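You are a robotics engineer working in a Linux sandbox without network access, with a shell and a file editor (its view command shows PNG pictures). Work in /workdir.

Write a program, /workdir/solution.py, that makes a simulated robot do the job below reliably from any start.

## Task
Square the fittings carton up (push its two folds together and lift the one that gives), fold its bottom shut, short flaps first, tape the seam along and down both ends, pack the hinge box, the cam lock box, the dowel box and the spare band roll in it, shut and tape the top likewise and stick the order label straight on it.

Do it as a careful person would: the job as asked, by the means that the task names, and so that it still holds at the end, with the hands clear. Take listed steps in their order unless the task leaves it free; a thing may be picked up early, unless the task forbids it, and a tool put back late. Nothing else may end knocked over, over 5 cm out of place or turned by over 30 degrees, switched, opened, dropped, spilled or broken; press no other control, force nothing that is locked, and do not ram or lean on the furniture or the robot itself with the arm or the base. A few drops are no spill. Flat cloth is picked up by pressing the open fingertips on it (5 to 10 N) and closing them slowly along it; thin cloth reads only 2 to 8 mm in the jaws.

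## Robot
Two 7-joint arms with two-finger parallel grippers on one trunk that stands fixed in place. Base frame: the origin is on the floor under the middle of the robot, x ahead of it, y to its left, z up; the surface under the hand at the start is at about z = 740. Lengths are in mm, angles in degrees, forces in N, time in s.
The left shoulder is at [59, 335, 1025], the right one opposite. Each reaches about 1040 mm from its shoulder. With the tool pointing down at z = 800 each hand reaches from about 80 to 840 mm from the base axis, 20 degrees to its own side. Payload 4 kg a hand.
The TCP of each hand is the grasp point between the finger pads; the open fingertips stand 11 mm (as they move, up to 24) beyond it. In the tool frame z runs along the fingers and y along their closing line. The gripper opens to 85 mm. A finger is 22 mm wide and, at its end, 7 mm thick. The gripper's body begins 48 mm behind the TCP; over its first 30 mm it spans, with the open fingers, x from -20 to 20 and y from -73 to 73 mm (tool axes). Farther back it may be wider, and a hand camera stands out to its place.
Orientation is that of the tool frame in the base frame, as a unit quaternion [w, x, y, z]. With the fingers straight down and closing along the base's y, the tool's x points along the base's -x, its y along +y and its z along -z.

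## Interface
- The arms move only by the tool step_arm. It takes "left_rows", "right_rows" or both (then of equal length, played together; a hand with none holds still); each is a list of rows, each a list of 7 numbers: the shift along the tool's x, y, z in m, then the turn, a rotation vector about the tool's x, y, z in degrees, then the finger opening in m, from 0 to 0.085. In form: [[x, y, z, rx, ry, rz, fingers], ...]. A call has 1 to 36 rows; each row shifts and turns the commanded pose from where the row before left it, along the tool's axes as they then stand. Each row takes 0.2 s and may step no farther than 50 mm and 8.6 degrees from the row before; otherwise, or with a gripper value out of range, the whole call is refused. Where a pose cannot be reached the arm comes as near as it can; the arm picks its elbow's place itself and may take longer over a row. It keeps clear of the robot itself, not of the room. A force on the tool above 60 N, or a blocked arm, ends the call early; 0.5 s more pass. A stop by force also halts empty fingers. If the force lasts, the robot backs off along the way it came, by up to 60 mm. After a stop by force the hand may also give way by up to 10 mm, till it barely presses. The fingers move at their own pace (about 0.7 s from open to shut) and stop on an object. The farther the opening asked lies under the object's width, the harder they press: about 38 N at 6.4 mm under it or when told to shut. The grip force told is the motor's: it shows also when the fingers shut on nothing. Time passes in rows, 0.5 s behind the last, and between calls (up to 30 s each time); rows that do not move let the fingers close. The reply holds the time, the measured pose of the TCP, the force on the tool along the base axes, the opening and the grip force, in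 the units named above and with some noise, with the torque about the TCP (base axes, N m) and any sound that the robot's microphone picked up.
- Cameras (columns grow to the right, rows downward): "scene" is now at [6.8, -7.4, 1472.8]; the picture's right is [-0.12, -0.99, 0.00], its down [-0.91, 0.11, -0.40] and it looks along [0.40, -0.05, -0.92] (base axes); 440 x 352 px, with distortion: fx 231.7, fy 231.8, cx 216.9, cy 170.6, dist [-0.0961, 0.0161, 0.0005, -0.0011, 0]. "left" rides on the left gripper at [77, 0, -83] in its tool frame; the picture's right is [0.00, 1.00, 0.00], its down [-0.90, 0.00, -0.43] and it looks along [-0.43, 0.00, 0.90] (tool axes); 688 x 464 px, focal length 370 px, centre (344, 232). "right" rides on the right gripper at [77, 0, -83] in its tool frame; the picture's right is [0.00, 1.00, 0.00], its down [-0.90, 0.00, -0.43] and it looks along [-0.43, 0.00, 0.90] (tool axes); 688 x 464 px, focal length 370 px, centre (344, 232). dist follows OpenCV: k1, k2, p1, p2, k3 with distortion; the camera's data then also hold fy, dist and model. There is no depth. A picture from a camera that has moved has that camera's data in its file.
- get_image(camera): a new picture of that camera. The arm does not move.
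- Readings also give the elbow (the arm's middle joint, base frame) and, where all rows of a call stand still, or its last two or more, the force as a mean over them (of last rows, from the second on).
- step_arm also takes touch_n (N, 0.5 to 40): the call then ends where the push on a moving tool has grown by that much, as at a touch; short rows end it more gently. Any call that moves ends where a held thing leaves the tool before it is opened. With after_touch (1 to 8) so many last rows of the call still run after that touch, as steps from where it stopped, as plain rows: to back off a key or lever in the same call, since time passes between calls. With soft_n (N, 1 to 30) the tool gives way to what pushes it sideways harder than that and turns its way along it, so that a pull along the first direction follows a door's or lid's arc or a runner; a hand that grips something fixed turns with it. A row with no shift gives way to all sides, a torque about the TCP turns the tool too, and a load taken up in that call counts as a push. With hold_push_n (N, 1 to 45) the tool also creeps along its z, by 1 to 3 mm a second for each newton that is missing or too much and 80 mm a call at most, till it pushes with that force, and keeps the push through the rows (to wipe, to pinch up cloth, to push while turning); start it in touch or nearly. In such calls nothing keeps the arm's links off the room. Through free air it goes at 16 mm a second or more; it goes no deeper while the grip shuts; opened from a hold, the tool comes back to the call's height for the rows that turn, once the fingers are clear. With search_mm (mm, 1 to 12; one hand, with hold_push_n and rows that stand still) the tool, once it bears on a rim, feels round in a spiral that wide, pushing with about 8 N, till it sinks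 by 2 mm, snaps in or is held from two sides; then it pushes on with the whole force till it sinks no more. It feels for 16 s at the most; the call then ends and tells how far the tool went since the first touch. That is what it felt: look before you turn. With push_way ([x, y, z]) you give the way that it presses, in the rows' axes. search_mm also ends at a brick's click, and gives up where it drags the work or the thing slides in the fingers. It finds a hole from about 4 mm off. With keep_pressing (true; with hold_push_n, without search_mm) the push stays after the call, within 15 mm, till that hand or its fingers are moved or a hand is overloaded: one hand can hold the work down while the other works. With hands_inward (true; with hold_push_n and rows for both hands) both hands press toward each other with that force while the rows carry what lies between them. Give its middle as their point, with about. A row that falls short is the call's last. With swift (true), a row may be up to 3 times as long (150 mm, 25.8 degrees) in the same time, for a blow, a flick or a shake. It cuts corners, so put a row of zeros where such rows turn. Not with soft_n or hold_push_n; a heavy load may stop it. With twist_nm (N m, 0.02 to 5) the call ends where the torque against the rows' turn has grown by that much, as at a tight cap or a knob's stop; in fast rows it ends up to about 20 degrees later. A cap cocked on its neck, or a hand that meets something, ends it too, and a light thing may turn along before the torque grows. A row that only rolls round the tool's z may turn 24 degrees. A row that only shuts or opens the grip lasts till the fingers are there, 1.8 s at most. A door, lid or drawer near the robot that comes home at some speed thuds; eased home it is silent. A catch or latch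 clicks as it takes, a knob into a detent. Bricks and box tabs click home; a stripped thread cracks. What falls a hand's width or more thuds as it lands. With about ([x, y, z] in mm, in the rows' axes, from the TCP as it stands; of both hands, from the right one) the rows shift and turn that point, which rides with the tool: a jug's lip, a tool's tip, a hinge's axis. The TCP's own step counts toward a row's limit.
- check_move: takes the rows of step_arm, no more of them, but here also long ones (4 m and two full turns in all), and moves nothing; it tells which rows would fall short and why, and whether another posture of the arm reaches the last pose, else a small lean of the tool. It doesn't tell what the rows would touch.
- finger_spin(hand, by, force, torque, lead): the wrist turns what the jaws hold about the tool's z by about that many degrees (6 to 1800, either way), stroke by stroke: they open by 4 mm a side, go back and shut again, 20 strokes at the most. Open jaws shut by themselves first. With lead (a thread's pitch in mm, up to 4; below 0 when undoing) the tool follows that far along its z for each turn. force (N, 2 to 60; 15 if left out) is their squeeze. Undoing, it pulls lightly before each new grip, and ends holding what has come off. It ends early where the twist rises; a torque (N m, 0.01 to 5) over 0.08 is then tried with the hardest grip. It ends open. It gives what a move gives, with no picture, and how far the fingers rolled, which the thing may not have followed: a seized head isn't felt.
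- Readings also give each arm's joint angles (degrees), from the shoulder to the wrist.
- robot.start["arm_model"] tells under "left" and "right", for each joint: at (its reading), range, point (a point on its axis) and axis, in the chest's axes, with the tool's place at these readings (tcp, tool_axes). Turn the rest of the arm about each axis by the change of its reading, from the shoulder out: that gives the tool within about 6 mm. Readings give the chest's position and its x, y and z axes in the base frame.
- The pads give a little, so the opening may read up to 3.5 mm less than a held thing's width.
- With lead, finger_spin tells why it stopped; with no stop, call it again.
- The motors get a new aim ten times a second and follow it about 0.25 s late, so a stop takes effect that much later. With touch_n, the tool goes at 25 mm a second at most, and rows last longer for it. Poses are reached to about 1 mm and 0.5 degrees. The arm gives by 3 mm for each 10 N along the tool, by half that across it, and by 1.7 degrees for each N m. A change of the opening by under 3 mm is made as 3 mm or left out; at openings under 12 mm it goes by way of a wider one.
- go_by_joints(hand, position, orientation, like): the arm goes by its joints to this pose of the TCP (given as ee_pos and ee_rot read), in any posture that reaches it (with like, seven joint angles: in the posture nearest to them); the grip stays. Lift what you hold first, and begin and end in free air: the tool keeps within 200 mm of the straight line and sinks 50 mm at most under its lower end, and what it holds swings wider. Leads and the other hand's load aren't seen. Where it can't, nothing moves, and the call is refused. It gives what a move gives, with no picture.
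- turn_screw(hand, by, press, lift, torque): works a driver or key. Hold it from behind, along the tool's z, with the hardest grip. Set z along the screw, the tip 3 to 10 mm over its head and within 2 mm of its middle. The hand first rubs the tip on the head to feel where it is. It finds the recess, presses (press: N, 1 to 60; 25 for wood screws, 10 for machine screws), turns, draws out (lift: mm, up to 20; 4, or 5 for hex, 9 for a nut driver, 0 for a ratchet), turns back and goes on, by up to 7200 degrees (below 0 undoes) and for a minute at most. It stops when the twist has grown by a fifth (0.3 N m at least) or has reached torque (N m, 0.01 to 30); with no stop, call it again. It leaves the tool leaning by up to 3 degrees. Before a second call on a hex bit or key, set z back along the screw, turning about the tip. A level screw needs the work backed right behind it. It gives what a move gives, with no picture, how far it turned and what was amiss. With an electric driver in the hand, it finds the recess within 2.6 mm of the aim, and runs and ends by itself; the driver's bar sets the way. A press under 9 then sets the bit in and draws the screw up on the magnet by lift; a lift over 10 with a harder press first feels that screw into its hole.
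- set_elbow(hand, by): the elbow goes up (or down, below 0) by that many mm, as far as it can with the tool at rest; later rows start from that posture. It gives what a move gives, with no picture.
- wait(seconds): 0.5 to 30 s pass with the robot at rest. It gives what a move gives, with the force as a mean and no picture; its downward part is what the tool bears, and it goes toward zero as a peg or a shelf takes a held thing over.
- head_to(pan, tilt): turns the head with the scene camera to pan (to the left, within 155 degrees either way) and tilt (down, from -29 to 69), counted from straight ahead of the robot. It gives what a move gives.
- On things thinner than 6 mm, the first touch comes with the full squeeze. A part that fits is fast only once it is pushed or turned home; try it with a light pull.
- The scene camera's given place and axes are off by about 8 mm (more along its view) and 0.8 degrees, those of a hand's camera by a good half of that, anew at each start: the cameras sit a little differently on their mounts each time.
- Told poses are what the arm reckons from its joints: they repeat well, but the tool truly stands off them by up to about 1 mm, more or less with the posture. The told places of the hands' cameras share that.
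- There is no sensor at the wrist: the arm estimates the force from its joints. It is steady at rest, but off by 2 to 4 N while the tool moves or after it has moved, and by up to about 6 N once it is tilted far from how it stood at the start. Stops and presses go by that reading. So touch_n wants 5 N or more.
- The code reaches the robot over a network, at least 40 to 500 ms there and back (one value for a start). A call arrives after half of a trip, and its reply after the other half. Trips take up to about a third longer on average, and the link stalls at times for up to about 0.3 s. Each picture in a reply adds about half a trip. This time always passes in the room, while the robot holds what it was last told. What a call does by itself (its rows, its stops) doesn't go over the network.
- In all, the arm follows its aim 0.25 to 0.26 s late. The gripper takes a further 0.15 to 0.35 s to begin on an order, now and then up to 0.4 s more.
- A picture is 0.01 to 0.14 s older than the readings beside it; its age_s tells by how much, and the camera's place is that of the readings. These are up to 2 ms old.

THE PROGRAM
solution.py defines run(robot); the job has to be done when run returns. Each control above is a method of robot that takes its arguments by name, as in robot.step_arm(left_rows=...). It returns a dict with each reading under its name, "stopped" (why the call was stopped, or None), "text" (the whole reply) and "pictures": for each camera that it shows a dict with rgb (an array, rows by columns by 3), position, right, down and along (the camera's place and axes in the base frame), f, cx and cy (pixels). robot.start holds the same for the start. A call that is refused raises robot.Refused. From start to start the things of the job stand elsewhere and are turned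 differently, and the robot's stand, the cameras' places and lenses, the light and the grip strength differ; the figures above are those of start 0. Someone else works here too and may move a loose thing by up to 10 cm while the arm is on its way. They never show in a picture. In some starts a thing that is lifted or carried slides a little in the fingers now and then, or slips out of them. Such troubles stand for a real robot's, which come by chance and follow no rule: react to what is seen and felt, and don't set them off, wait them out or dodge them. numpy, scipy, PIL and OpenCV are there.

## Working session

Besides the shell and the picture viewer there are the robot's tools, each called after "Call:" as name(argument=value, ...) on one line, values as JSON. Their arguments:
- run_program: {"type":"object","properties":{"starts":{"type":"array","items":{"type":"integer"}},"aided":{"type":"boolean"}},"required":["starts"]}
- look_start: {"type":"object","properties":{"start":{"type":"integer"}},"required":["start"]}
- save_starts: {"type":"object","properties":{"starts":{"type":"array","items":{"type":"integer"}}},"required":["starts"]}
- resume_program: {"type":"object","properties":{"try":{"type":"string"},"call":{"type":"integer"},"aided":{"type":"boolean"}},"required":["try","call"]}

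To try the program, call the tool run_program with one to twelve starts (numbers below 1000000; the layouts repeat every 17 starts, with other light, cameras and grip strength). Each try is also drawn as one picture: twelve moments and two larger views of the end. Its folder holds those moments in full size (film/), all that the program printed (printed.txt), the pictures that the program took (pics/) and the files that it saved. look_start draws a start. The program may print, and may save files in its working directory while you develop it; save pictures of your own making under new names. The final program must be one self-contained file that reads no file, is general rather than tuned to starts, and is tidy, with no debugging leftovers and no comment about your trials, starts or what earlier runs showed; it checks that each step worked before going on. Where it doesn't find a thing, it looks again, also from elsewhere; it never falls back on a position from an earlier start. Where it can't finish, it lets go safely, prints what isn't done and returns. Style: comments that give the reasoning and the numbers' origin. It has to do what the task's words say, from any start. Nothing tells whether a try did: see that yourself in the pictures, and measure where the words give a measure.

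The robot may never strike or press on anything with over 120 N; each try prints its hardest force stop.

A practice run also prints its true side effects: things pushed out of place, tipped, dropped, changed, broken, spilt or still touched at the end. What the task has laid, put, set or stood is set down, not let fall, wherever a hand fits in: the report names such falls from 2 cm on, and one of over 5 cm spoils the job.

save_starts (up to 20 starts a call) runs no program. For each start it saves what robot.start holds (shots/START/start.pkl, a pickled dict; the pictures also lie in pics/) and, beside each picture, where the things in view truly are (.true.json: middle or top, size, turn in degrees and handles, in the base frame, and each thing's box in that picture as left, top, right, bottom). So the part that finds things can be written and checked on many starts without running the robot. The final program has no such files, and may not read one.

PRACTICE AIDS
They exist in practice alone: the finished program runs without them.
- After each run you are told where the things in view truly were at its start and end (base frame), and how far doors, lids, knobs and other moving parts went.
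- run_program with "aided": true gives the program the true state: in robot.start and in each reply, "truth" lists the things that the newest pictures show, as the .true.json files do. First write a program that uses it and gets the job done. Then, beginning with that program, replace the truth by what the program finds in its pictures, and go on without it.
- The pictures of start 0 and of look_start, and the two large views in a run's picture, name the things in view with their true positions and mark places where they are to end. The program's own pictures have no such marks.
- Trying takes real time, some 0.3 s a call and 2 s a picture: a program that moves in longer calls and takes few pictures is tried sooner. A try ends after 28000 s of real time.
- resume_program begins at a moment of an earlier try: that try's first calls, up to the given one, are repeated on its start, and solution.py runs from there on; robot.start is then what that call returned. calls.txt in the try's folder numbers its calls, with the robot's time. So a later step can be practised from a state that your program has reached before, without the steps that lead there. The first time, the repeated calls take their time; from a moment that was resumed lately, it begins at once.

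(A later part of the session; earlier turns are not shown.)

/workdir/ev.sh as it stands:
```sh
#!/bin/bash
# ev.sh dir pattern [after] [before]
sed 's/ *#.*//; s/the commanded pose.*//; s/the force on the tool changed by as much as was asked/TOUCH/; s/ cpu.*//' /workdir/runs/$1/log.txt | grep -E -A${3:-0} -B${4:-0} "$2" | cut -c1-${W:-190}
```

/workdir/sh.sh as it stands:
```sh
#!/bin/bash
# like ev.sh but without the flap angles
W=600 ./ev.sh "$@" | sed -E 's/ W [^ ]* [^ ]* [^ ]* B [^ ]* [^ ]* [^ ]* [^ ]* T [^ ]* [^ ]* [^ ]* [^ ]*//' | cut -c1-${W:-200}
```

Call:
run_program(starts=[0,1,2,3,6,15,16,5], aided=true)

```text
start 0: the program ran to its end; ended at 1078 s after 437 calls; force stops 0; side effects: none; picture: runs/054_start0/film.png
truly, at the start (base frame, mm): fittings carton middle [473.0, 12.0, 742.0], turned -90.0 degrees; hinge box middle [522.0, 175.0, 757.0], turned -174.0 degrees; fittings carton inside top [431.0, 11.0, 818.0], turned -90.0 degrees; cam lock box middle [489.0, 298.0, 755.0], turned -155.0 degrees; dowel box middle [366.0, 214.0, 756.0], turned -96.0 degrees; spare band roll middle [653.0, 152.0, 751.0], turned -107.0 degrees; order label middle [491.0, -499.0, 815.0], turned -77.0 degrees; fittings carton back bottom flap middle [388.0, -139.0, 751.0], turned to 0.0 degrees (shut 90.0, open 0.0); fittings carton back wall middle [474.0, -138.0, 751.0], turned to 178.0 degrees (shut 90.0, open 0.0); red tape gun middle [502.0, -309.0, 769.0], turned 0.0 degrees; fittings carton back top flap middle [561.0, -137.0, 751.0], turned to 0.0 degrees (shut 90.0, open 0.0); fittings carton front bottom flap middle [387.0, 11.0, 742.0], turned to 0.0 degrees (shut 90.0, open 0.0); fittings carton left bottom flap middle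 [391.0, 46.0, 748.0], turned to 0.0 degrees (shut 90.0, open 0.0); fittings carton left wall middle [473.0, 47.0, 748.0], turned to 2.0 degrees (shut 90.0, open 0.0); fittings carton front top flap middle [560.0, 12.0, 742.0], turned to 0.0 degrees (shut 90.0, open 0.0); fittings carton left top flap middle [556.0, 47.0, 748.0], turned to 0.0 degrees (shut 90.0, open 0.0)
truly, at the end (base frame, mm): fittings carton middle [488.0, 99.0, 790.0], turned 90.0 degrees; hinge box middle [724.0, 331.0, 772.0], turned 178.0 degrees; cam lock box middle [628.0, 416.0, 755.0], turned -180.0 degrees; dowel box middle [723.0, 377.0, 756.0], turned 178.0 degrees; spare band roll middle [357.0, 396.0, 751.0], turned -107.0 degrees; order label middle [491.0, -499.0, 815.0], turned -77.0 degrees; fittings carton right top flap middle [564.0, 211.0, 872.0], turned to 0.0 degrees (shut 90.0, open 0.0); fittings carton front top flap middle [489.0, 99.0, 876.0], turned to 1.1 degrees (shut 90.0, open 0.0); fittings carton right wall middle [565.0, 211.0, 790.0], turned to 89.9 degrees (shut 90.0, open 0.0); order label dispenser middle [541.0, -488.0, 777.0], turned -77.0 degrees; fittings carton back top flap middle [642.0, 100.0, 876.0], turned to -0.3 degrees (shut 90.0, open 0.0); red tape gun middle [511.0, -272.0, 769.0], turned -63.0 degrees; fittings carton right bottom flap middle [565.0, 173.0, 746.0], turned to 89.9 degrees (shut 90.0, open 0.0); fittings carton back wall middle [642.0, 100.0, 790.0], turned to 90.1 degrees (shut 90.0, open 0.0); fittings carton left top flap middle [566.0, -12.0, 872.0], turned to 0.0 degrees (shut 90.0, open 0.0); fittings carton front bottom flap middle [526.0, 99.0, 742.0], turned to 90.2 degrees (shut 90.0, open 0.0)
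truly, parts that move: fittings carton back bottom flap turns from 90 (shut) to 0 (open) degrees: 0 at the start, 0 to 90.3 on the way, 90.2 at the end; fittings carton back wall turns from 90 (shut) to 0 (open) degrees: 178 at the start, 45 to 178 on the way, 90.1 at the end; fittings carton back top flap turns from 90 (shut) to 0 (open) degrees: 0 at the start, -0.7 to 0.2 on the way, -0.3 at the end; fittings carton front bottom flap turns from 90 (shut) to 0 (open) degrees: 0 at the start, 0 to 90.5 on the way, 90.2 at the end; fittings carton left bottom flap turns from 90 (shut) to 0 (open) degrees: 0 at the start, 0 to 120.7 on the way, 89.9 at the end; fittings carton left wall turns from 90 (shut) to 0 (open) degrees: 2 at the start, 2 to 135 on the way, 89.9 at the end; fittings carton front top flap turns from 90 (shut) to 0 (open) degrees: 0 at the start, -1.2 to 4.6 on the way, 1.1 at the end; fittings carton left top flap turns from 90 (shut) to 0 (open) degrees: 0 at the start, 0 to 0 on the way, 0 at the end
Trying to pack it and fold the short top flaps: the dowel box is not as expected.
Trying to pack it and fold the short top flaps: the hinge box is not as expected.
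Trying to pack it and fold the short top flaps: something is in the way.
Trying to pack it and fold the short top flaps: the hinge box is not as expected.
Trying to pack it and fold the short top flaps: the fingers came down on the hinge box.
Trying to pack it and fold the short top flaps: the hinge box is not as expected.
Not done: pack it and fold the short top flaps; fold the long top flaps; tape the top; stick the label on; the dowel box was dropped and not found again.

start 1: the program ran to its end; ended at 1272 s after 523 calls; force stops 0; side effects: none; picture: runs/054_start1/film.png
truly, at the start (base frame, mm): fittings carton middle [520.0, 139.0, 742.0], turned -33.0 degrees; hinge box middle [747.0, 512.0, 757.0], turned 147.0 degrees; fittings carton inside top [497.0, 104.0, 818.0], turned -33.0 degrees; cam lock box middle [571.0, 311.0, 755.0], turned 144.0 degrees; dowel box middle [563.0, 412.0, 756.0], turned -104.0 degrees; spare band roll middle [613.0, 569.0, 751.0], turned 129.0 degrees; order label middle [489.0, -318.0, 815.0], turned -114.0 degrees; fittings carton left top flap middle [535.0, 227.0, 748.0], turned to 0.0 degrees (shut 90.0, open 0.0); fittings carton left bottom flap middle [446.0, 89.0, 748.0], turned to 0.0 degrees (shut 90.0, open 0.0); fittings carton front bottom flap middle [473.0, 66.0, 742.0], turned to 0.0 degrees (shut 90.0, open 0.0); fittings carton front top flap middle [567.0, 211.0, 742.0], turned to 0.0 degrees (shut 90.0, open 0.0); red tape gun middle [557.0, -135.0, 769.0], turned 7.0 degrees; fittings carton back bottom flap middle [599.0, -15.0, 751.0], turned to 0.0 degrees (shut 90.0, open 0.0); fittings carton left wall middle [490.0, 158.0, 748.0], turned to 2.0 degrees (shut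 90.0, open 0.0); fittings carton back wall middle [646.0, 58.0, 751.0], turned to 178.0 degrees (shut 90.0, open 0.0)
truly, at the end (base frame, mm): fittings carton middle [611.0, 254.0, 790.0], turned -15.0 degrees; order label middle [605.0, 221.0, 840.0], turned -105.0 degrees; order label dispenser middle [535.0, -339.0, 777.0], turned -114.0 degrees; fittings carton left top flap middle [522.0, 199.0, 834.0], turned to 90.0 degrees (shut 90.0, open 0.0); fittings carton front top flap middle [601.0, 217.0, 838.0], turned to 90.3 degrees (shut 90.0, open 0.0); fittings carton left wall middle [485.0, 208.0, 790.0], turned to 89.1 degrees (shut 90.0, open 0.0); fittings carton back top flap middle [584.0, 142.0, 838.0], turned to 90.2 degrees (shut 90.0, open 0.0); red tape gun middle [559.0, -133.0, 769.0], turned 7.0 degrees; fittings carton back wall middle [574.0, 105.0, 790.0], turned to 90.9 degrees (shut 90.0, open 0.0)
truly, parts that move: fittings carton left top flap turns from 90 (shut) to 0 (open) degrees: 0 at the start, 0 to 125.7 on the way, 90 at the end; fittings carton left bottom flap turns from 90 (shut) to 0 (open) degrees: 0 at the start, 0 to 125 on the way, 89.7 at the end; fittings carton front bottom flap turns from 90 (shut) to 0 (open) degrees: 0 at the start, 0 to 90.5 on the way, 90 at the end; fittings carton front top flap turns from 90 (shut) to 0 (open) degrees: 0 at the start, -0.6 to 90.3 on the way, 90.3 at the end; fittings carton back bottom flap turns from 90 (shut) to 0 (open) degrees: 0 at the start, 0 to 90.3 on the way, 90 at the end; fittings carton left wall turns from 90 (shut) to 0 (open) degrees: 2 at the start, 2 to 135 on the way, 89.1 at the end; fittings carton back wall turns from 90 (shut) to 0 (open) degrees: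 178 at the start, 45 to 178 on the way, 90.9 at the end; fittings carton back top flap turns from 90 (shut) to 0 (open) degrees: 0 at the start, -0.3 to 90.6 on the way, 90.2 at the end
The carton is packed, taped and labelled.

start 2: the program ran to its end; ended at 700 s after 344 calls; force stops 0; side effects: none; picture: runs/054_start2/film.png
truly, at the start (base frame, mm): fittings carton middle [661.0, 174.0, 742.0], turned -95.0 degrees; hinge box middle [649.0, 375.0, 757.0], turned -96.0 degrees; fittings carton inside top [619.0, 178.0, 818.0], turned -95.0 degrees; cam lock box middle [791.0, 460.0, 755.0], turned 112.0 degrees; dowel box middle [611.0, 512.0, 756.0], turned -57.0 degrees; spare band roll middle [550.0, 367.0, 751.0], turned 25.0 degrees; order label middle [584.0, -328.0, 815.0], turned -91.0 degrees; fittings carton back bottom flap middle [563.0, 32.0, 751.0], turned to 0.0 degrees (shut 90.0, open 0.0); fittings carton right bottom flap middle [564.0, -3.0, 744.0], turned to -0.0 degrees (shut 90.0, open 0.0); fittings carton back wall middle [649.0, 25.0, 751.0], turned to 178.0 degrees (shut 90.0, open 0.0); fittings carton left bottom flap middle [582.0, 216.0, 748.0], turned to 0.0 degrees (shut 90.0, open 0.0); fittings carton front bottom flap middle [575.0, 182.0, 742.0], turned to 0.0 degrees (shut 90.0, open 0.0); red tape gun middle [650.0, -158.0, 769.0], turned -7.0 degrees; fittings carton left wall middle [664.0, 209.0, 748.0], turned to 2.0 degrees (shut 90.0, open 0.0)
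truly, at the end (base frame, mm): fittings carton middle [598.0, 84.0, 864.0], turned -15.0 degrees; hinge box middle [678.0, 415.0, 757.0], turned -180.0 degrees; cam lock box middle [791.0, 460.0, 755.0], turned 112.0 degrees; dowel box middle [611.0, 512.0, 756.0], turned -57.0 degrees; spare band roll middle [493.0, 395.0, 751.0], turned 24.0 degrees; order label middle [584.0, -328.0, 815.0], turned -91.0 degrees; fittings carton back bottom flap middle [629.0, 203.0, 935.0], turned to 52.9 degrees (shut 90.0, open 0.0); fittings carton left bottom flap middle [546.0, 177.0, 910.0], turned to 87.3 degrees (shut 90.0, open 0.0); fittings carton left wall middle [509.0, 187.0, 864.0], turned to 90.1 degrees (shut 90.0, open 0.0); fittings carton back wall middle [637.0, 233.0, 864.0], turned to 89.9 degrees (shut 90.0, open 0.0); fittings carton front bottom flap middle [606.0, 113.0, 935.0], turned to 52.9 degrees (shut 90.0, open 0.0); order label dispenser middle [634.0, -329.0, 777.0], turned -91.0 degrees; red tape gun middle [576.0, -162.0, 789.0], turned -45.0 degrees; fittings carton right bottom flap middle [688.0, 139.0, 910.0], turned to 87.3 degrees (shut 90.0, open 0.0); fittings carton left top flap middle [509.0, 187.0, 782.0], turned to -0.0 degrees (shut 90.0, open 0.0); fittings carton back top flap middle [636.0, 232.0, 778.0], turned to 0.1 degrees (shut 90.0, open 0.0)
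truly, parts that move: fittings carton back bottom flap turns from 90 (shut) to 0 (open) degrees: 0 at the start, 0 to 90.3 on the way, 52.9 at the end; fittings carton right bottom flap turns from 90 (shut) to 0 (open) degrees: -0 at the start, -0 to 130.7 on the way, 87.3 at the end; fittings carton back wall turns from 90 (shut) to 0 (open) degrees: 178 at the start, 45 to 178 on the way, 89.9 at the end; fittings carton left bottom flap turns from 90 (shut) to 0 (open) degrees: 0 at the start, 0 to 125.1 on the way, 87.3 at the end; fittings carton front bottom flap turns from 90 (shut) to 0 (open) degrees: 0 at the start, 0 to 90.5 on the way, 52.9 at the end; fittings carton left wall turns from 90 (shut) to 0 (open) degrees: 2 at the start, 2 to 135 on the way, 90.1 at the end; fittings carton left top flap turns from 90 (shut) to 0 (open) degrees: 0 at the start, 0 to 0 on the way, -0 at the end; fittings carton back top flap turns from 90 (shut) to 0 (open) degrees: 0 at the start, -0.7 to 0.3 on the way, 0.1 at the end
Trying to tape the bottom: the tape gun slipped out of the fingers.
Trying to tape the bottom: the tape gun is not in sight.
Trying to tape the bottom: the tape gun is not in sight.
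Trying to tape the bottom: the tape gun is not in sight.
Trying to tape the bottom: the tape gun is not in sight.
Trying to tape the bottom: the tape gun is not in sight.
Not done: tape the bottom; turn it over; stand it upright; pack it and fold the short top flaps; fold the long top flaps; tape the top; stick the label on.

start 3: the program ran to its end; ended at 1375 s after 550 calls; force stops 0; side effects: none; picture: runs/054_start3/film.png
truly, at the start (base frame, mm): fittings carton middle [543.0, 94.0, 742.0], turned -115.0 degrees; hinge box middle [621.0, 279.0, 757.0], turned -155.0 degrees; fittings carton inside top [505.0, 112.0, 818.0], turned -115.0 degrees; cam lock box middle [577.0, 385.0, 755.0], turned 93.0 degrees; dowel box middle [428.0, 321.0, 756.0], turned -18.0 degrees; spare band roll middle [471.0, 446.0, 751.0], turned -24.0 degrees; order label middle [438.0, -446.0, 815.0], turned -92.0 degrees; fittings carton back wall middle [480.0, -42.0, 751.0], turned to 178.0 degrees (shut 90.0, open 0.0); fittings carton back bottom flap middle [402.0, -6.0, 751.0], turned to 0.0 degrees (shut 90.0, open 0.0); fittings carton back top flap middle [559.0, -78.0, 751.0], turned to 0.0 degrees (shut 90.0, open 0.0); fittings carton front bottom flap middle [464.0, 130.0, 742.0], turned to 0.0 degrees (shut 90.0, open 0.0); fittings carton left wall middle [558.0, 126.0, 748.0], turned to 2.0 degrees (shut 90.0, open 0.0); fittings carton front top flap middle [621.0, 58.0, 742.0], turned to 0.0 degrees (shut 90.0, open 0.0); fittings carton left bottom flap middle [483.0, 161.0, 748.0], turned to 0.0 degrees (shut 90.0, open 0.0); fittings carton left top flap middle [632.0, 92.0, 748.0], turned to 0.0 degrees (shut 90.0, open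 0.0); red tape gun middle [568.0, -270.0, 769.0], turned 15.0 degrees
truly, at the end (base frame, mm): fittings carton middle [563.0, 233.0, 790.0], turned -15.0 degrees; order label middle [555.0, 199.0, 840.0], turned -106.0 degrees; fittings carton front top flap middle [553.0, 196.0, 838.0], turned to 90.3 degrees (shut 90.0, open 0.0); fittings carton left top flap middle [470.0, 177.0, 834.0], turned to 90.0 degrees (shut 90.0, open 0.0); order label dispenser middle [489.0, -448.0, 777.0], turned -92.0 degrees; fittings carton back top flap middle [530.0, 122.0, 838.0], turned to 90.2 degrees (shut 90.0, open 0.0); fittings carton left wall middle [433.0, 187.0, 790.0], turned to 91.3 degrees (shut 90.0, open 0.0); red tape gun middle [569.0, -269.0, 769.0], turned 14.0 degrees; fittings carton back wall middle [520.0, 85.0, 790.0], turned to 88.7 degrees (shut 90.0, open 0.0); fittings carton right wall middle [650.0, 131.0, 790.0], turned to 91.3 degrees (shut 90.0, open 0.0)
truly, parts that move: fittings carton back wall turns from 90 (shut) to 0 (open) degrees: 178 at the start, 45 to 178 on the way, 88.7 at the end; fittings carton back bottom flap turns from 90 (shut) to 0 (open) degrees: 0 at the start, 0 to 90.3 on the way, 90 at the end; fittings carton back top flap turns from 90 (shut) to 0 (open) degrees: 0 at the start, 0 to 90.6 on the way, 90.2 at the end; fittings carton front bottom flap turns from 90 (shut) to 0 (open) degrees: 0 at the start, 0 to 90.5 on the way, 90 at the end; fittings carton left wall turns from 90 (shut) to 0 (open) degrees: 2 at the start, 2 to 135 on the way, 91.3 at the end; fittings carton front top flap turns from 90 (shut) to 0 (open) degrees: 0 at the start, -1.6 to 90.3 on the way, 90.3 at the end; fittings carton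 left bottom flap turns from 90 (shut) to 0 (open) degrees: 0 at the start, 0 to 133.1 on the way, 89.7 at the end; fittings carton left top flap turns from 90 (shut) to 0 (open) degrees: 0 at the start, 0 to 126.1 on the way, 90 at the end
The carton is packed, taped and labelled.

start 6: the program ran to its end; ended at 1473 s after 580 calls; force stops 0; side effects: none; picture: runs/054_start6/film.png
truly, at the start (base frame, mm): fittings carton middle [622.0, 161.0, 742.0], turned -85.0 degrees; hinge box middle [733.0, 573.0, 757.0], turned -28.0 degrees; fittings carton inside top [581.0, 158.0, 818.0], turned -85.0 degrees; cam lock box middle [801.0, 186.0, 755.0], turned 51.0 degrees; dowel box middle [619.0, 356.0, 756.0], turned -68.0 degrees; spare band roll middle [515.0, 408.0, 751.0], turned 169.0 degrees; order label middle [542.0, -347.0, 815.0], turned -100.0 degrees; fittings carton left bottom flap middle [537.0, 189.0, 748.0], turned to 0.0 degrees (shut 90.0, open 0.0); fittings carton back bottom flap middle [549.0, 5.0, 751.0], turned to 0.0 degrees (shut 90.0, open 0.0); fittings carton front bottom flap middle [536.0, 154.0, 742.0], turned to 0.0 degrees (shut 90.0, open 0.0); fittings carton left wall middle [620.0, 196.0, 748.0], turned to 2.0 degrees (shut 90.0, open 0.0); fittings carton back wall middle [635.0, 12.0, 751.0], turned to 178.0 degrees (shut 90.0, open 0.0); fittings carton left top flap middle [702.0, 203.0, 748.0], turned to 0.0 degrees (shut 90.0, open 0.0); red tape gun middle [610.0, -174.0, 769.0], turned 5.0 degrees
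truly, at the end (base frame, mm): fittings carton middle [605.0, 253.0, 790.0], turned -15.0 degrees; order label middle [598.0, 219.0, 840.0], turned -106.0 degrees; fittings carton left top flap middle [515.0, 199.0, 834.0], turned to 90.0 degrees (shut 90.0, open 0.0); fittings carton front top flap middle [595.0, 216.0, 838.0], turned to 90.3 degrees (shut 90.0, open 0.0); order label dispenser middle [591.0, -356.0, 777.0], turned -100.0 degrees; fittings carton left wall middle [478.0, 208.0, 790.0], turned to 89.3 degrees (shut 90.0, open 0.0); fittings carton back top flap middle [577.0, 141.0, 838.0], turned to 90.2 degrees (shut 90.0, open 0.0); red tape gun middle [611.0, -173.0, 769.0], turned 5.0 degrees; fittings carton back wall middle [567.0, 105.0, 790.0], turned to 90.7 degrees (shut 90.0, open 0.0)
truly, parts that move: fittings carton left bottom flap turns from 90 (shut) to 0 (open) degrees: 0 at the start, 0 to 133.2 on the way, 89.7 at the end; fittings carton back bottom flap turns from 90 (shut) to 0 (open) degrees: 0 at the start, 0 to 90.3 on the way, 90 at the end; fittings carton front bottom flap turns from 90 (shut) to 0 (open) degrees: 0 at the start, 0 to 90.6 on the way, 90 at the end; fittings carton left wall turns from 90 (shut) to 0 (open) degrees: 2 at the start, 2 to 135 on the way, 89.3 at the end; fittings carton back wall turns from 90 (shut) to 0 (open) degrees: 178 at the start, 45 to 178 on the way, 90.7 at the end; fittings carton left top flap turns from 90 (shut) to 0 (open) degrees: 0 at the start, 0 to 126.9 on the way, 90 at the end; fittings carton front top flap turns from 90 (shut) to 0 (open) degrees: 0 at the start, -1.1 to 90.3 on the way, 90.3 at the end; fittings carton back top flap turns from 90 (shut) to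 0 (open) degrees: 0 at the start, -0.7 to 90.6 on the way, 90.2 at the end
Trying to pack it and fold the short top flaps: the dowel box slipped out of the fingers.
The carton is packed, taped and labelled.

start 15: the program ran to its end; ended at 1633 s after 619 calls; force stops 0; side effects: none; picture: runs/054_start15/film.png
truly, at the start (base frame, mm): fittings carton middle [528.0, 55.0, 742.0], turned -87.0 degrees; hinge box middle [788.0, 189.0, 757.0], turned 3.0 degrees; fittings carton inside top [485.0, 53.0, 818.0], turned -87.0 degrees; cam lock box middle [637.0, 233.0, 755.0], turned -61.0 degrees; dowel box middle [769.0, 91.0, 756.0], turned -174.0 degrees; spare band roll middle [527.0, 336.0, 751.0], turned 178.0 degrees; order label middle [555.0, -514.0, 815.0], turned -71.0 degrees; fittings carton back wall middle [535.0, -95.0, 751.0], turned to 178.0 degrees (shut 90.0, open 0.0); fittings carton back bottom flap middle [449.0, -99.0, 751.0], turned to 0.0 degrees (shut 90.0, open 0.0); fittings carton back top flap middle [621.0, -90.0, 751.0], turned to 0.0 degrees (shut 90.0, open 0.0); fittings carton front bottom flap middle [441.0, 51.0, 742.0], turned to 0.0 degrees (shut 90.0, open 0.0); fittings carton front top flap middle [614.0, 60.0, 742.0], turned to 0.0 degrees (shut 90.0, open 0.0); fittings carton left wall middle [526.0, 90.0, 748.0], turned to 2.0 degrees (shut 90.0, open 0.0); fittings carton left bottom flap middle [443.0, 86.0, 748.0], turned to 0.0 degrees (shut 90.0, open 0.0); red tape gun middle [652.0, -331.0, 769.0], turned 1.0 degrees; fittings carton left top flap middle [608.0, 94.0, 748.0], turned to 0.0 degrees (shut 90.0, open 0.0)
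truly, at the end (base frame, mm): fittings carton middle [638.0, 234.0, 790.0], turned -15.0 degrees; order label middle [631.0, 202.0, 840.0], turned -105.0 degrees; fittings carton left top flap middle [547.0, 179.0, 834.0], turned to 90.0 degrees (shut 90.0, open 0.0); fittings carton front top flap middle [628.0, 197.0, 838.0], turned to 90.3 degrees (shut 90.0, open 0.0); fittings carton left wall middle [510.0, 189.0, 790.0], turned to 90.1 degrees (shut 90.0, open 0.0); fittings carton back top flap middle [608.0, 123.0, 838.0], turned to 90.2 degrees (shut 90.0, open 0.0); order label dispenser middle [603.0, -498.0, 777.0], turned -71.0 degrees; red tape gun middle [655.0, -332.0, 769.0], turned 1.0 degrees; fittings carton back wall middle [598.0, 86.0, 790.0], turned to 89.9 degrees (shut 90.0, open 0.0)
truly, parts that move: fittings carton back wall turns from 90 (shut) to 0 (open) degrees: 178 at the start, 45 to 178 on the way, 89.9 at the end; fittings carton back bottom flap turns from 90 (shut) to 0 (open) degrees: 0 at the start, 0 to 90.3 on the way, 90 at the end; fittings carton back top flap turns from 90 (shut) to 0 (open) degrees: 0 at the start, -0.9 to 90.7 on the way, 90.2 at the end; fittings carton front bottom flap turns from 90 (shut) to 0 (open) degrees: 0 at the start, 0 to 90.6 on the way, 90 at the end; fittings carton front top flap turns from 90 (shut) to 0 (open) degrees: 0 at the start, -1.4 to 90.3 on the way, 90.3 at the end; fittings carton left wall turns from 90 (shut) to 0 (open) degrees: 2 at the start, 2 to 135 on the way, 90.1 at the end; fittings carton left bottom flap turns from 90 (shut) to 0 (open) degrees: 0 at the start, 0 to 125.8 on the way, 89.7 at the end; fittings carton left top flap turns from 90 (shut) to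 0 (open) degrees: 0 at the start, -0.5 to 128.4 on the way, 90 at the end
Trying to pack it and fold the short top flaps: something is in the way.
Trying to pack it and fold the short top flaps: something is in the way.
The carton is packed, taped and labelled.

start 16: the program ran to its end; ended at 1159 s after 507 calls; force stops 0; side effects: none; picture: runs/054_start16/film.png
truly, at the start (base frame, mm): fittings carton middle [468.0, 90.0, 742.0], turned -96.0 degrees; hinge box middle [650.0, 325.0, 757.0], turned 80.0 degrees; fittings carton inside top [427.0, 95.0, 818.0], turned -96.0 degrees; cam lock box middle [494.0, 353.0, 755.0], turned -93.0 degrees; dowel box middle [401.0, 311.0, 756.0], turned -26.0 degrees; spare band roll middle [453.0, 476.0, 751.0], turned 177.0 degrees; order label middle [472.0, -420.0, 815.0], turned -97.0 degrees; fittings carton back wall middle [453.0, -59.0, 751.0], turned to 178.0 degrees (shut 90.0, open 0.0); fittings carton back top flap middle [539.0, -68.0, 751.0], turned to 0.0 degrees (shut 90.0, open 0.0); fittings carton back bottom flap middle [367.0, -50.0, 751.0], turned to 0.0 degrees (shut 90.0, open 0.0); fittings carton left bottom flap middle [390.0, 134.0, 748.0], turned to 0.0 degrees (shut 90.0, open 0.0); fittings carton left wall middle [472.0, 125.0, 748.0], turned to 2.0 degrees (shut 90.0, open 0.0); red tape gun middle [539.0, -265.0, 769.0], turned -6.0 degrees; fittings carton left top flap middle [554.0, 117.0, 748.0], turned to 0.0 degrees (shut 90.0, open 0.0); fittings carton front bottom flap middle [383.0, 99.0, 742.0], turned to 0.0 degrees (shut 90.0, open 0.0); fittings carton front top flap middle [554.0, 82.0, 742.0], turned to 0.0 degrees (shut 90.0, open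 0.0)
truly, at the end (base frame, mm): fittings carton middle [580.0, 213.0, 790.0], turned -20.0 degrees; order label middle [571.0, 181.0, 840.0], turned -111.0 degrees; order label dispenser middle [522.0, -427.0, 777.0], turned -97.0 degrees; fittings carton front top flap middle [566.0, 178.0, 838.0], turned to 90.3 degrees (shut 90.0, open 0.0); fittings carton left top flap middle [485.0, 167.0, 834.0], turned to 90.0 degrees (shut 90.0, open 0.0); red tape gun middle [539.0, -264.0, 769.0], turned -6.0 degrees; fittings carton left wall middle [449.0, 180.0, 790.0], turned to 89.4 degrees (shut 90.0, open 0.0); fittings carton back top flap middle [541.0, 105.0, 838.0], turned to 90.2 degrees (shut 90.0, open 0.0); fittings carton back wall middle [528.0, 69.0, 790.0], turned to 90.6 degrees (shut 90.0, open 0.0); fittings carton right wall middle [658.0, 102.0, 790.0], turned to 89.4 degrees (shut 90.0, open 0.0)
truly, parts that move: fittings carton back wall turns from 90 (shut) to 0 (open) degrees: 178 at the start, 45 to 178 on the way, 90.6 at the end; fittings carton back top flap turns from 90 (shut) to 0 (open) degrees: 0 at the start, -0.9 to 90.6 on the way, 90.2 at the end; fittings carton back bottom flap turns from 90 (shut) to 0 (open) degrees: 0 at the start, 0 to 90.3 on the way, 90 at the end; fittings carton left bottom flap turns from 90 (shut) to 0 (open) degrees: 0 at the start, 0 to 121.9 on the way, 89.7 at the end; fittings carton left wall turns from 90 (shut) to 0 (open) degrees: 2 at the start, 2 to 135 on the way, 89.4 at the end; fittings carton left top flap turns from 90 (shut) to 0 (open) degrees: 0 at the start, 0 to 126 on the way, 90 at the end; fittings carton front bottom flap turns from 90 (shut) to 0 (open) degrees: 0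 at the start, 0 to 90.6 on the way, 90 at the end; fittings carton front top flap turns from 90 (shut) to 0 (open) degrees: 0 at the start, -0.7 to 90.3 on the way, 90.3 at the end
The carton is packed, taped and labelled.

start 5: the program ran to its end; ended at 1372 s after 530 calls; force stops 0; side effects: none; picture: runs/054_start5/film.png
truly, at the start (base frame, mm): fittings carton middle [515.0, 65.0, 742.0], turned -90.0 degrees; hinge box middle [670.0, 341.0, 757.0], turned -20.0 degrees; fittings carton inside top [473.0, 65.0, 818.0], turned -90.0 degrees; cam lock box middle [541.0, 293.0, 755.0], turned 177.0 degrees; dowel box middle [457.0, 289.0, 756.0], turned 104.0 degrees; spare band roll middle [473.0, 387.0, 751.0], turned -56.0 degrees; order label middle [552.0, -450.0, 815.0], turned -90.0 degrees; fittings carton back bottom flap middle [429.0, -85.0, 751.0], turned to 0.0 degrees (shut 90.0, open 0.0); fittings carton back wall middle [515.0, -85.0, 751.0], turned to 178.0 degrees (shut 90.0, open 0.0); fittings carton front bottom flap middle [429.0, 65.0, 742.0], turned to 0.0 degrees (shut 90.0, open 0.0); fittings carton back top flap middle [601.0, -85.0, 751.0], turned to 0.0 degrees (shut 90.0, open 0.0); fittings carton left bottom flap middle [433.0, 100.0, 748.0], turned to 0.0 degrees (shut 90.0, open 0.0); fittings carton left wall middle [515.0, 100.0, 748.0], turned to 2.0 degrees (shut 90.0, open 0.0); fittings carton front top flap middle [601.0, 65.0, 742.0], turned to 0.0 degrees (shut 90.0, open 0.0); fittings carton left top flap middle [597.0, 100.0, 748.0], turned to 0.0 degrees (shut 90.0, open 0.0); red tape gun middle [538.0, -295.0, 769.0], turned 0.0 degrees
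truly, at the end (base frame, mm): fittings carton middle [551.0, 233.0, 790.0], turned -15.0 degrees; order label middle [545.0, 198.0, 840.0], turned -104.0 degrees; fittings carton front top flap middle [541.0, 196.0, 838.0], turned to 90.3 degrees (shut 90.0, open 0.0); fittings carton left top flap middle [463.0, 179.0, 834.0], turned to 90.0 degrees (shut 90.0, open 0.0); order label dispenser middle [602.0, -450.0, 777.0], turned -90.0 degrees; fittings carton back top flap middle [527.0, 120.0, 838.0], turned to 90.2 degrees (shut 90.0, open 0.0); red tape gun middle [537.0, -295.0, 769.0], turned 0.0 degrees; fittings carton left wall middle [426.0, 187.0, 790.0], turned to 87.6 degrees (shut 90.0, open 0.0); fittings carton right wall middle [642.0, 129.0, 790.0], turned to 87.6 degrees (shut 90.0, open 0.0); fittings carton back wall middle [517.0, 83.0, 790.0], turned to 92.4 degrees (shut 90.0, open 0.0)
truly, parts that move: fittings carton back bottom flap turns from 90 (shut) to 0 (open) degrees: 0 at the start, 0 to 90.3 on the way, 90 at the end; fittings carton back wall turns from 90 (shut) to 0 (open) degrees: 178 at the start, 45 to 178 on the way, 92.4 at the end; fittings carton front bottom flap turns from 90 (shut) to 0 (open) degrees: 0 at the start, 0 to 90.5 on the way, 90 at the end; fittings carton back top flap turns from 90 (shut) to 0 (open) degrees: 0 at the start, -0.4 to 90.5 on the way, 90.2 at the end; fittings carton left bottom flap turns from 90 (shut) to 0 (open) degrees: 0 at the start, 0 to 134 on the way, 89.7 at the end; fittings carton left wall turns from 90 (shut) to 0 (open) degrees: 2 at the start, 2 to 135 on the way, 87.6 at the end; fittings carton front top flap turns from 90 (shut) to 0 (open) degrees: 0 at the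 start, -1.4 to 90.3 on the way, 90.3 at the end; fittings carton left top flap turns from 90 (shut) to 0 (open) degrees: 0 at the start, 0 to 126.6 on the way, 90 at the end
The carton is packed, taped and labelled.
```

```bash
cd /workdir; cp -r src src_054; for s in 0 1 2 3 6 15 16 5; do echo "--- $s"; grep -E "^==|^!!|tape_seam (True|False)|bare_seam [0-9]|find_label \[" runs/054_start$s/log.txt | sed -E 's/^== ([0-9]+) .* call /S\1@/; s/  -> //; s/Trying to [^:]*://' | tr '\n' ' ' | cut -c1-900; echo; done
```

```text
--- 0
S0@0 S1@121 S2@146 S3@156 S4@202 tape_seam True S5@260 bare_seam 0.0 0.0 S6@309 S7@323 !!  the dowel box is not as expected. S7@351 !!  the hinge box is not as expected. S7@367 !!  something is in the way. S7@390 !!  the hinge box is not as expected. S7@407 !!  the fingers came down on the hinge box. S7@430 !!  the hinge box is not as expected. !! Not done: pack it and fold the short top flaps; fold the long top flaps; tape the top; stick the label on; the dowel box was dropped and not found again. 

--- 1
S0@0 S1@85 S2@98 S3@108 S4@152 tape_seam True S5@212 bare_seam 0.0 0.0 S6@261 S7@273 S8@381 S9@425 tape_seam True S10@480 bare_seam 0.0 0.0   fit find_label [606 221 839] -15.0 [] 100.0 66 find_label [606 221 839] y-15 !! The carton is packed, taped and labelled. 

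--- 2
S0@0 S1@70 S2@86 S3@96 S4@141 !!  the tape gun slipped out of the fingers. !!  the tape gun is not in sight. !!  the tape gun is not in sight. !!  the tape gun is not in sight. !!  the tape gun is not in sight. !!  the tape gun is not in sight. !! Not done: tape the bottom; turn it over; stand it upright; pack it and fold the short top flaps; fold the long top flaps; tape the top; stick the label on. 

--- 3
S0@0 S1@101 S2@125 S3@135 S4@181 tape_seam True S5@233 bare_seam 0.0 0.0 S6@281 S7@295 S8@403 S9@447 tape_seam True S10@499 bare_seam 0.0 0.0   fit find_label [555 198 839] -15.7 [] 100.0 70 find_label [555 198 839] y-16 !! The carton is packed, taped and labelled. 

--- 6
S0@0 S1@84 S2@96 S3@106 S4@151 tape_seam True S5@207 bare_seam 0.0 0.0 S6@256 S7@268 !!  the dowel box slipped out of the fingers. S7@340 S8@434 S9@479 tape_seam True S10@532 bare_seam 0.0 0.0   fit find_label [597 219 839] -15.6 [] 100.0 68 find_label [597 219 839] y-16 !! The carton is packed, taped and labelled. 

--- 15
S0@0 S1@119 S2@131 S3@141 S4@186 tape_seam True S5@240 bare_seam 0.0 0.0 S6@284 S7@298 !!  something is in the way. S7@330 !!  something is in the way. S7@357 S8@470 S9@515 tape_seam True S10@568 bare_seam 0.0 0.0   fit find_label [631 201 839] -15.4 [] 100.0 68 find_label [631 201 839] y-15 !! The carton is packed, taped and labelled. 

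--- 16
S0@0 S1@65 S2@89 S3@99 S4@143 tape_seam True S5@195 bare_seam 0.0 0.0 S6@243 S7@256 S8@364 S9@407 tape_seam True S10@459 bare_seam 0.0 0.0   fit find_label [571 181 839] -20.9 [] 100.0 66 find_label [571 181 839] y-21 !! The carton is packed, taped and labelled. 

--- 5
S0@0 S1@77 S2@101 S3@111 S4@156 tape_seam True S5@211 bare_seam 0.0 0.0 S6@263 S7@276 S8@384 S9@428 tape_seam True S10@480 bare_seam 0.0 0.0   fit find_label [544 198 839] -14.2 [] 100.0 66 find_label [544 198 839] y-14 !! The carton is packed, taped and labelled. 
```

```bash
cd /workdir; W=170 ./sh.sh 054_start0 "." | awk '/== 1 /{exit} {print}' | grep -E "see|set_aside|take_good|->" | head -70; W=170 ./sh.sh 054_start0 "== 7" 14 | head -16
```

```text
  see carton True s sh [93 93 92 12] [478 -68 740] y-89.2 form 0   err [47 -79] 0.8
  see tape g True l+r+s sh [37 10 12 60] [480 -246 740] y-62.7    err [17 81] -62.7
  see order  True l+r+s sh [97 9 6 2] [491 -500 815] y-347.3    err [-0 -1] -0.3
  see hinge  True l+r+s sh [75 14 36 17 10 28 28 46] [521 175 740] y-174.3    err [-1 -0] -0.3
  see cam lo True l+r+s sh [97 16 25 18 33 20 14 14] [487 298 740] y-154.5    err [-2 -0] 0.5
  see dowel  True l+r+s sh [81 20 23 17 47 28 23 35] [365 214 740] y-96.2    err [-1 -0] -0.2
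  see spare  True l+r+s sh [93 53 32 56 35] [653 152 740] y-16.4    err [0 -0] -89.4
  see tape g True r sh [84] [479 -246 740] y-62.6   moved [-0 -0] 0 err [16 81] -62.6
  -> work_spots [562 100 864] y-90 [526 220 864] y0
  -> squaring_place [533 11 740] y-90
27 take_good:1535  l[365 214 972] e[0 1 0] F[2 -0 2] g85/0 | 473,12,742 y-90 t0
  see dowel  True l sh [100] [365 214 740] y-96.4   moved [1 0] -0 err [-1 -0] -0.4
30 take_good:1535  l[365 213 827] e[-0 -1 -0] F[2 1 2] g71/0 | 473,12,742 y-90 t0
  see dowel  True l sh [100] [365 213 740] y-96.3   moved [0 -1] 0 err [-1 -1] -0.3
32 take_good:1537  l[365 213 772] e[-0 -1 -0] F[0 -1 1] g71/0 | 473,12,742 y-90 t0
33 take_good:1539  l[365 213 772] e[-0 -1 -0] F[0 -1 1] g44/13 | 473,12,742 y-90 t0
34 take_good:1540  | 473,12,742 y-90 t0
35 take_good:1543  l[365 213 857] e[-0 -0 -0] F[1 -0 -0] g44/13 | 473,12,742 y-90 t0
36 set_aside:1566  l[722 356 856] e[-0 -0 -1] F[0 1 0] g44/13 | 473,12,742 y-90 t0
37 set_aside:1567  l[722 356 842] e[0 0 -0] F[1 0 -0] g44/13 | 473,12,742 y-90 t0
38 set_aside:1568  l[722 356 807] e[0 0 -0] F[1 -0 1] g44/13 | 473,12,742 y-90 t0
39 set_aside:1569  l[722 356 772] e[-0 0 0] F[1 1 2] g44/13 | 473,12,742 y-90 t0
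40 set_aside:1571  l[722 356 772] e[-0 0 0] F[1 1 2] g62/0 | 473,12,742 y-90 t0
41 set_aside:1572  l[722 355 972] e[0 -1 -0] F[1 0 1] g62/0 | 473,12,742 y-90 t0
43 take_good:1535  l[654 151 968] e[1 -1 0] F[1 0 1] g85/0 | 473,12,742 y-90 t0
  see spare  True l sh [94] [651 152 740] y-22.0   moved [-3 1] -6 err [-2 0] 85.0
45 take_good:1535  l[651 154 823] e[0 1 -0] F[1 -0 1] g81/0 | 473,12,742 y-90 t0
  see spare  True l sh [66 62 18 19 22 33 19] [651 152 740] y-19.7   moved [-0 -1] 2 err [-2 -0] 87.3
47 take_good:1537  l[651 153 768] e[0 1 0] F[2 -1 2] g81/0 | 473,12,742 y-90 t0
48 take_good:1539  l[651 153 769] e[0 1 1] F[2 -1 2] g57/30 | 473,12,742 y-90 t0
49 take_good:1540  | 473,12,742 y-90 t0
50 take_good:1543  l[651 153 853] e[0 1 -0] F[1 0 -0] g57/29 | 473,12,742 y-90 t0
51 set_aside:1566  l[354 397 853] e[0 1 0] F[1 1 0] g57/29 | 473,12,742 y-90 t0
52 set_aside:1567  l[355 396 838] e[0 0 0] F[1 0 -0] g57/30 | 473,12,742 y-90 t0
53 set_aside:1568  l[355 396 802] e[0 0 -0] F[1 -0 0] g57/30 | 473,12,742 y-90 t0
54 set_aside:1569  l[355 396 769] e[0 -0 1] F[2 0 3] g57/30 | 473,12,742 y-90 t0
55 set_aside:1571  l[355 397 767] e[0 1 -1] F[2 0 1] g72/0 | 473,12,742 y-90 t0
56 set_aside:1572  l[354 395 968] e[-0 -1 -0] F[1 -0 -1] g72/0 | 473,12,742 y-90 t0
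58 take_good:1535  l[488 298 970] e[0 -0 0] F[0 1 1] g85/0 | 473,12,742 y-90 t0
  see cam lo True l sh [85] [488 297 740] y-154.6   moved [0 -1] -0 err [-1 -1] 0.4
60 take_good:1535  l[487 297 824] e[-0 -1 -1] F[1 1 2] g76/0 | 473,12,742 y-90 t0
  see cam lo True l sh [97] [487 297 740] y-154.7   moved [-0 0] -0 err [-2 -1] 0.3
62 take_good:1537  l[487 296 769] e[-0 -1 -1] F[1 1 2] g76/0 |
63 take_good:1539  l[487 297 770] e[-0 -1 -0] F[1 0 2] g49/17 |
64 take_good:1540  |
65 take_good:1543  l[487 297 855] e[-0 -0 0] F[2 0 -2] g49/17 |
66 set_aside:1566  l[627 416 854] e[-0 -0 -1] F[2 0 -1] g49/17 |
67 set_aside:1567  l[627 415 840] e[0 -1 -0] F[1 -0 -1] g49/17 |
68 set_aside:1568  l[627 416 805] e[-0 -0 0] F[2 0 1] g49/17 |
69 set_aside:1569  l[627 416 770] e[-0 -0 0] F[1 1 1] g49/17 |
70 set_aside:1571  l[627 416 770] e[-0 -0 0] F[1 1 3] g66/0 |
71 set_aside:1572  l[627 415 971] e[0 -1 1] F[1 1 -1] g66/0 |
73 take_good:1535  l[522 174 975] e[1 -1 -0] F[2 1 -0] g85/0 |
  see hinge  True l sh [99] [521 175 740] y-174.3   moved [-0 0] 0 err [-1 -0] -0.3
75 take_good:1535  l[522 175 830] e[1 0 0] F[1 1 1] g81/0 | 473,12,742 y-90 t0
  see hinge  True l sh [100] [522 174 740] y-174.3   moved [0 -0] -0 err [-0 -1] -0.3
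77 take_good:1537  l[522 175 775] e[0 0 0] F[-0 1 2] g81/0 | 473,12,742 y-90 t0
78 take_good:1539  l[522 175 776] e[1 -0 1] F[-0 1 2] g54/15 | 473,12,742 y-90 t0
79 take_good:1540  | 473,12,742 y-90 t0
80 take_good:1543  l[522 176 861] e[0 1 1] F[2 -0 -2] g54/14 | 473,12,742 y-90 t0
81 set_aside:1566  l[722 336 861] e[0 0 1] F[0 0 -2] g54/14 | 473,12,742 y-90 t0
82 set_aside:1567  l[722 335 845] e[0 -1 0] F[1 1 -2] g54/14 | 473,12,742 y-90 t0
83 set_aside:1568  l[722 336 810] e[0 -0 -0] F[2 1 -0] g54/14 | 473,12,742 y-90 t0
84 set_aside:1569  l[725 335 790] e[3 -1 16] F[0 -1 20] g54/19 | 473,12,742 y-90 t0
85 set_aside:1571  l[725 335 791] e[3 -1 16] F[2 0 2] g71/0 | 473,12,742 y-90 t0
86 set_aside:1572  l[723 335 976] e[1 -1 0] F[1 1 1] g71/0 | 473,12,742 y-90 t0
  see carton True l+r+s sh [96] [473 -64 740] y-89.6 form 0  moved [-0 -0] -0 err [42 -75] 0.4
  see carton True l+r+s sh [79] [472 -64 740] y-89.3 form 0  moved [-1 -0] 0 err [41 -75] 0.7
  see carton True l+r+s sh [93] [533 10 740] y-90.3 form 0  moved [-0 -2] -0 err [42 -75] -0.3
  see carton True l+r+s sh [64 64 6 72 6] [532 9 740] y-90.2 form 0  moved [-1 -1] 0 err [41 -76] -0.2
== 7 pack it and fold the short top flaps call 323
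324 take_good:1535  l[722 357 972] e[-0 1 -0] F[2 -1 1] g85/0 | 488,99,790 y90 t90
  see dowel  False l sh [43 10 20 33 16 9 7 12 16 38] [722 356 740] y0.0   moved [0 0] 0 err [-2 0] 0.0
!! Trying to pack it and fold the short top flaps: the dowel box is not as expected.
326 let_go:2062  r[552 -99 1088] e[-0 -1 -0] F[-0 -1 -1] g60/0 | 488,99,790 y90 t90
327 let_go:2062  l[657 355 1058] e[0 0 -0] F[2 0 1] g85/0 | 488,99,790 y90 t90
328 let_go:2063  l[500 309 1079] e[-0 -0 -1] F[1 -1 0] g85/0 | 488,99,790 y90 t90
329 by_joints:384 J l[500 309 1080] e[0 -0 0] F[1 -1 -1] g85/0 | 488,99,790 y90 t90
330 let_go:2066  r[500 -412 1079] e[-0 -1 -1] F[1 0 -0] g60/0 | 488,99,790 y90 t90
331 by_joints:384 J r[500 -411 1080] e[-0 0 0] F[-0 -0 -2] g60/0 | 488,99,790 y90 t90
332 find:949  l[478 252 1083] e[0 0 -0] F[2 1 -0] g85/0 r[479 -456 1084] e[0 -1 0] F[1 -1 -1] g85/0 | 488,99,790 y90 t90
  see carton True l+r+s sh [87 19 26 12 50 14 87 70 37 25] [564 99 790] y-89.8 form 7 [-0 -1 -1 -2 1] moved [2 -1] 0 err [-1 -0] 0.2
  see tape g True l+r+s sh [79] [477 -248 740] y-62.4   moved [-2 -1] 0 err [-0 -2] 0.6
  see hinge  True l+r+s sh [79] [736 342 740] y-0.8   moved [14 6] -1 err [12 7] -0.8
  see cam lo True l+r+s sh [83] [627 416 740] y0.2   moved [0 0] 0 err [-1 0] 0.2
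--
```

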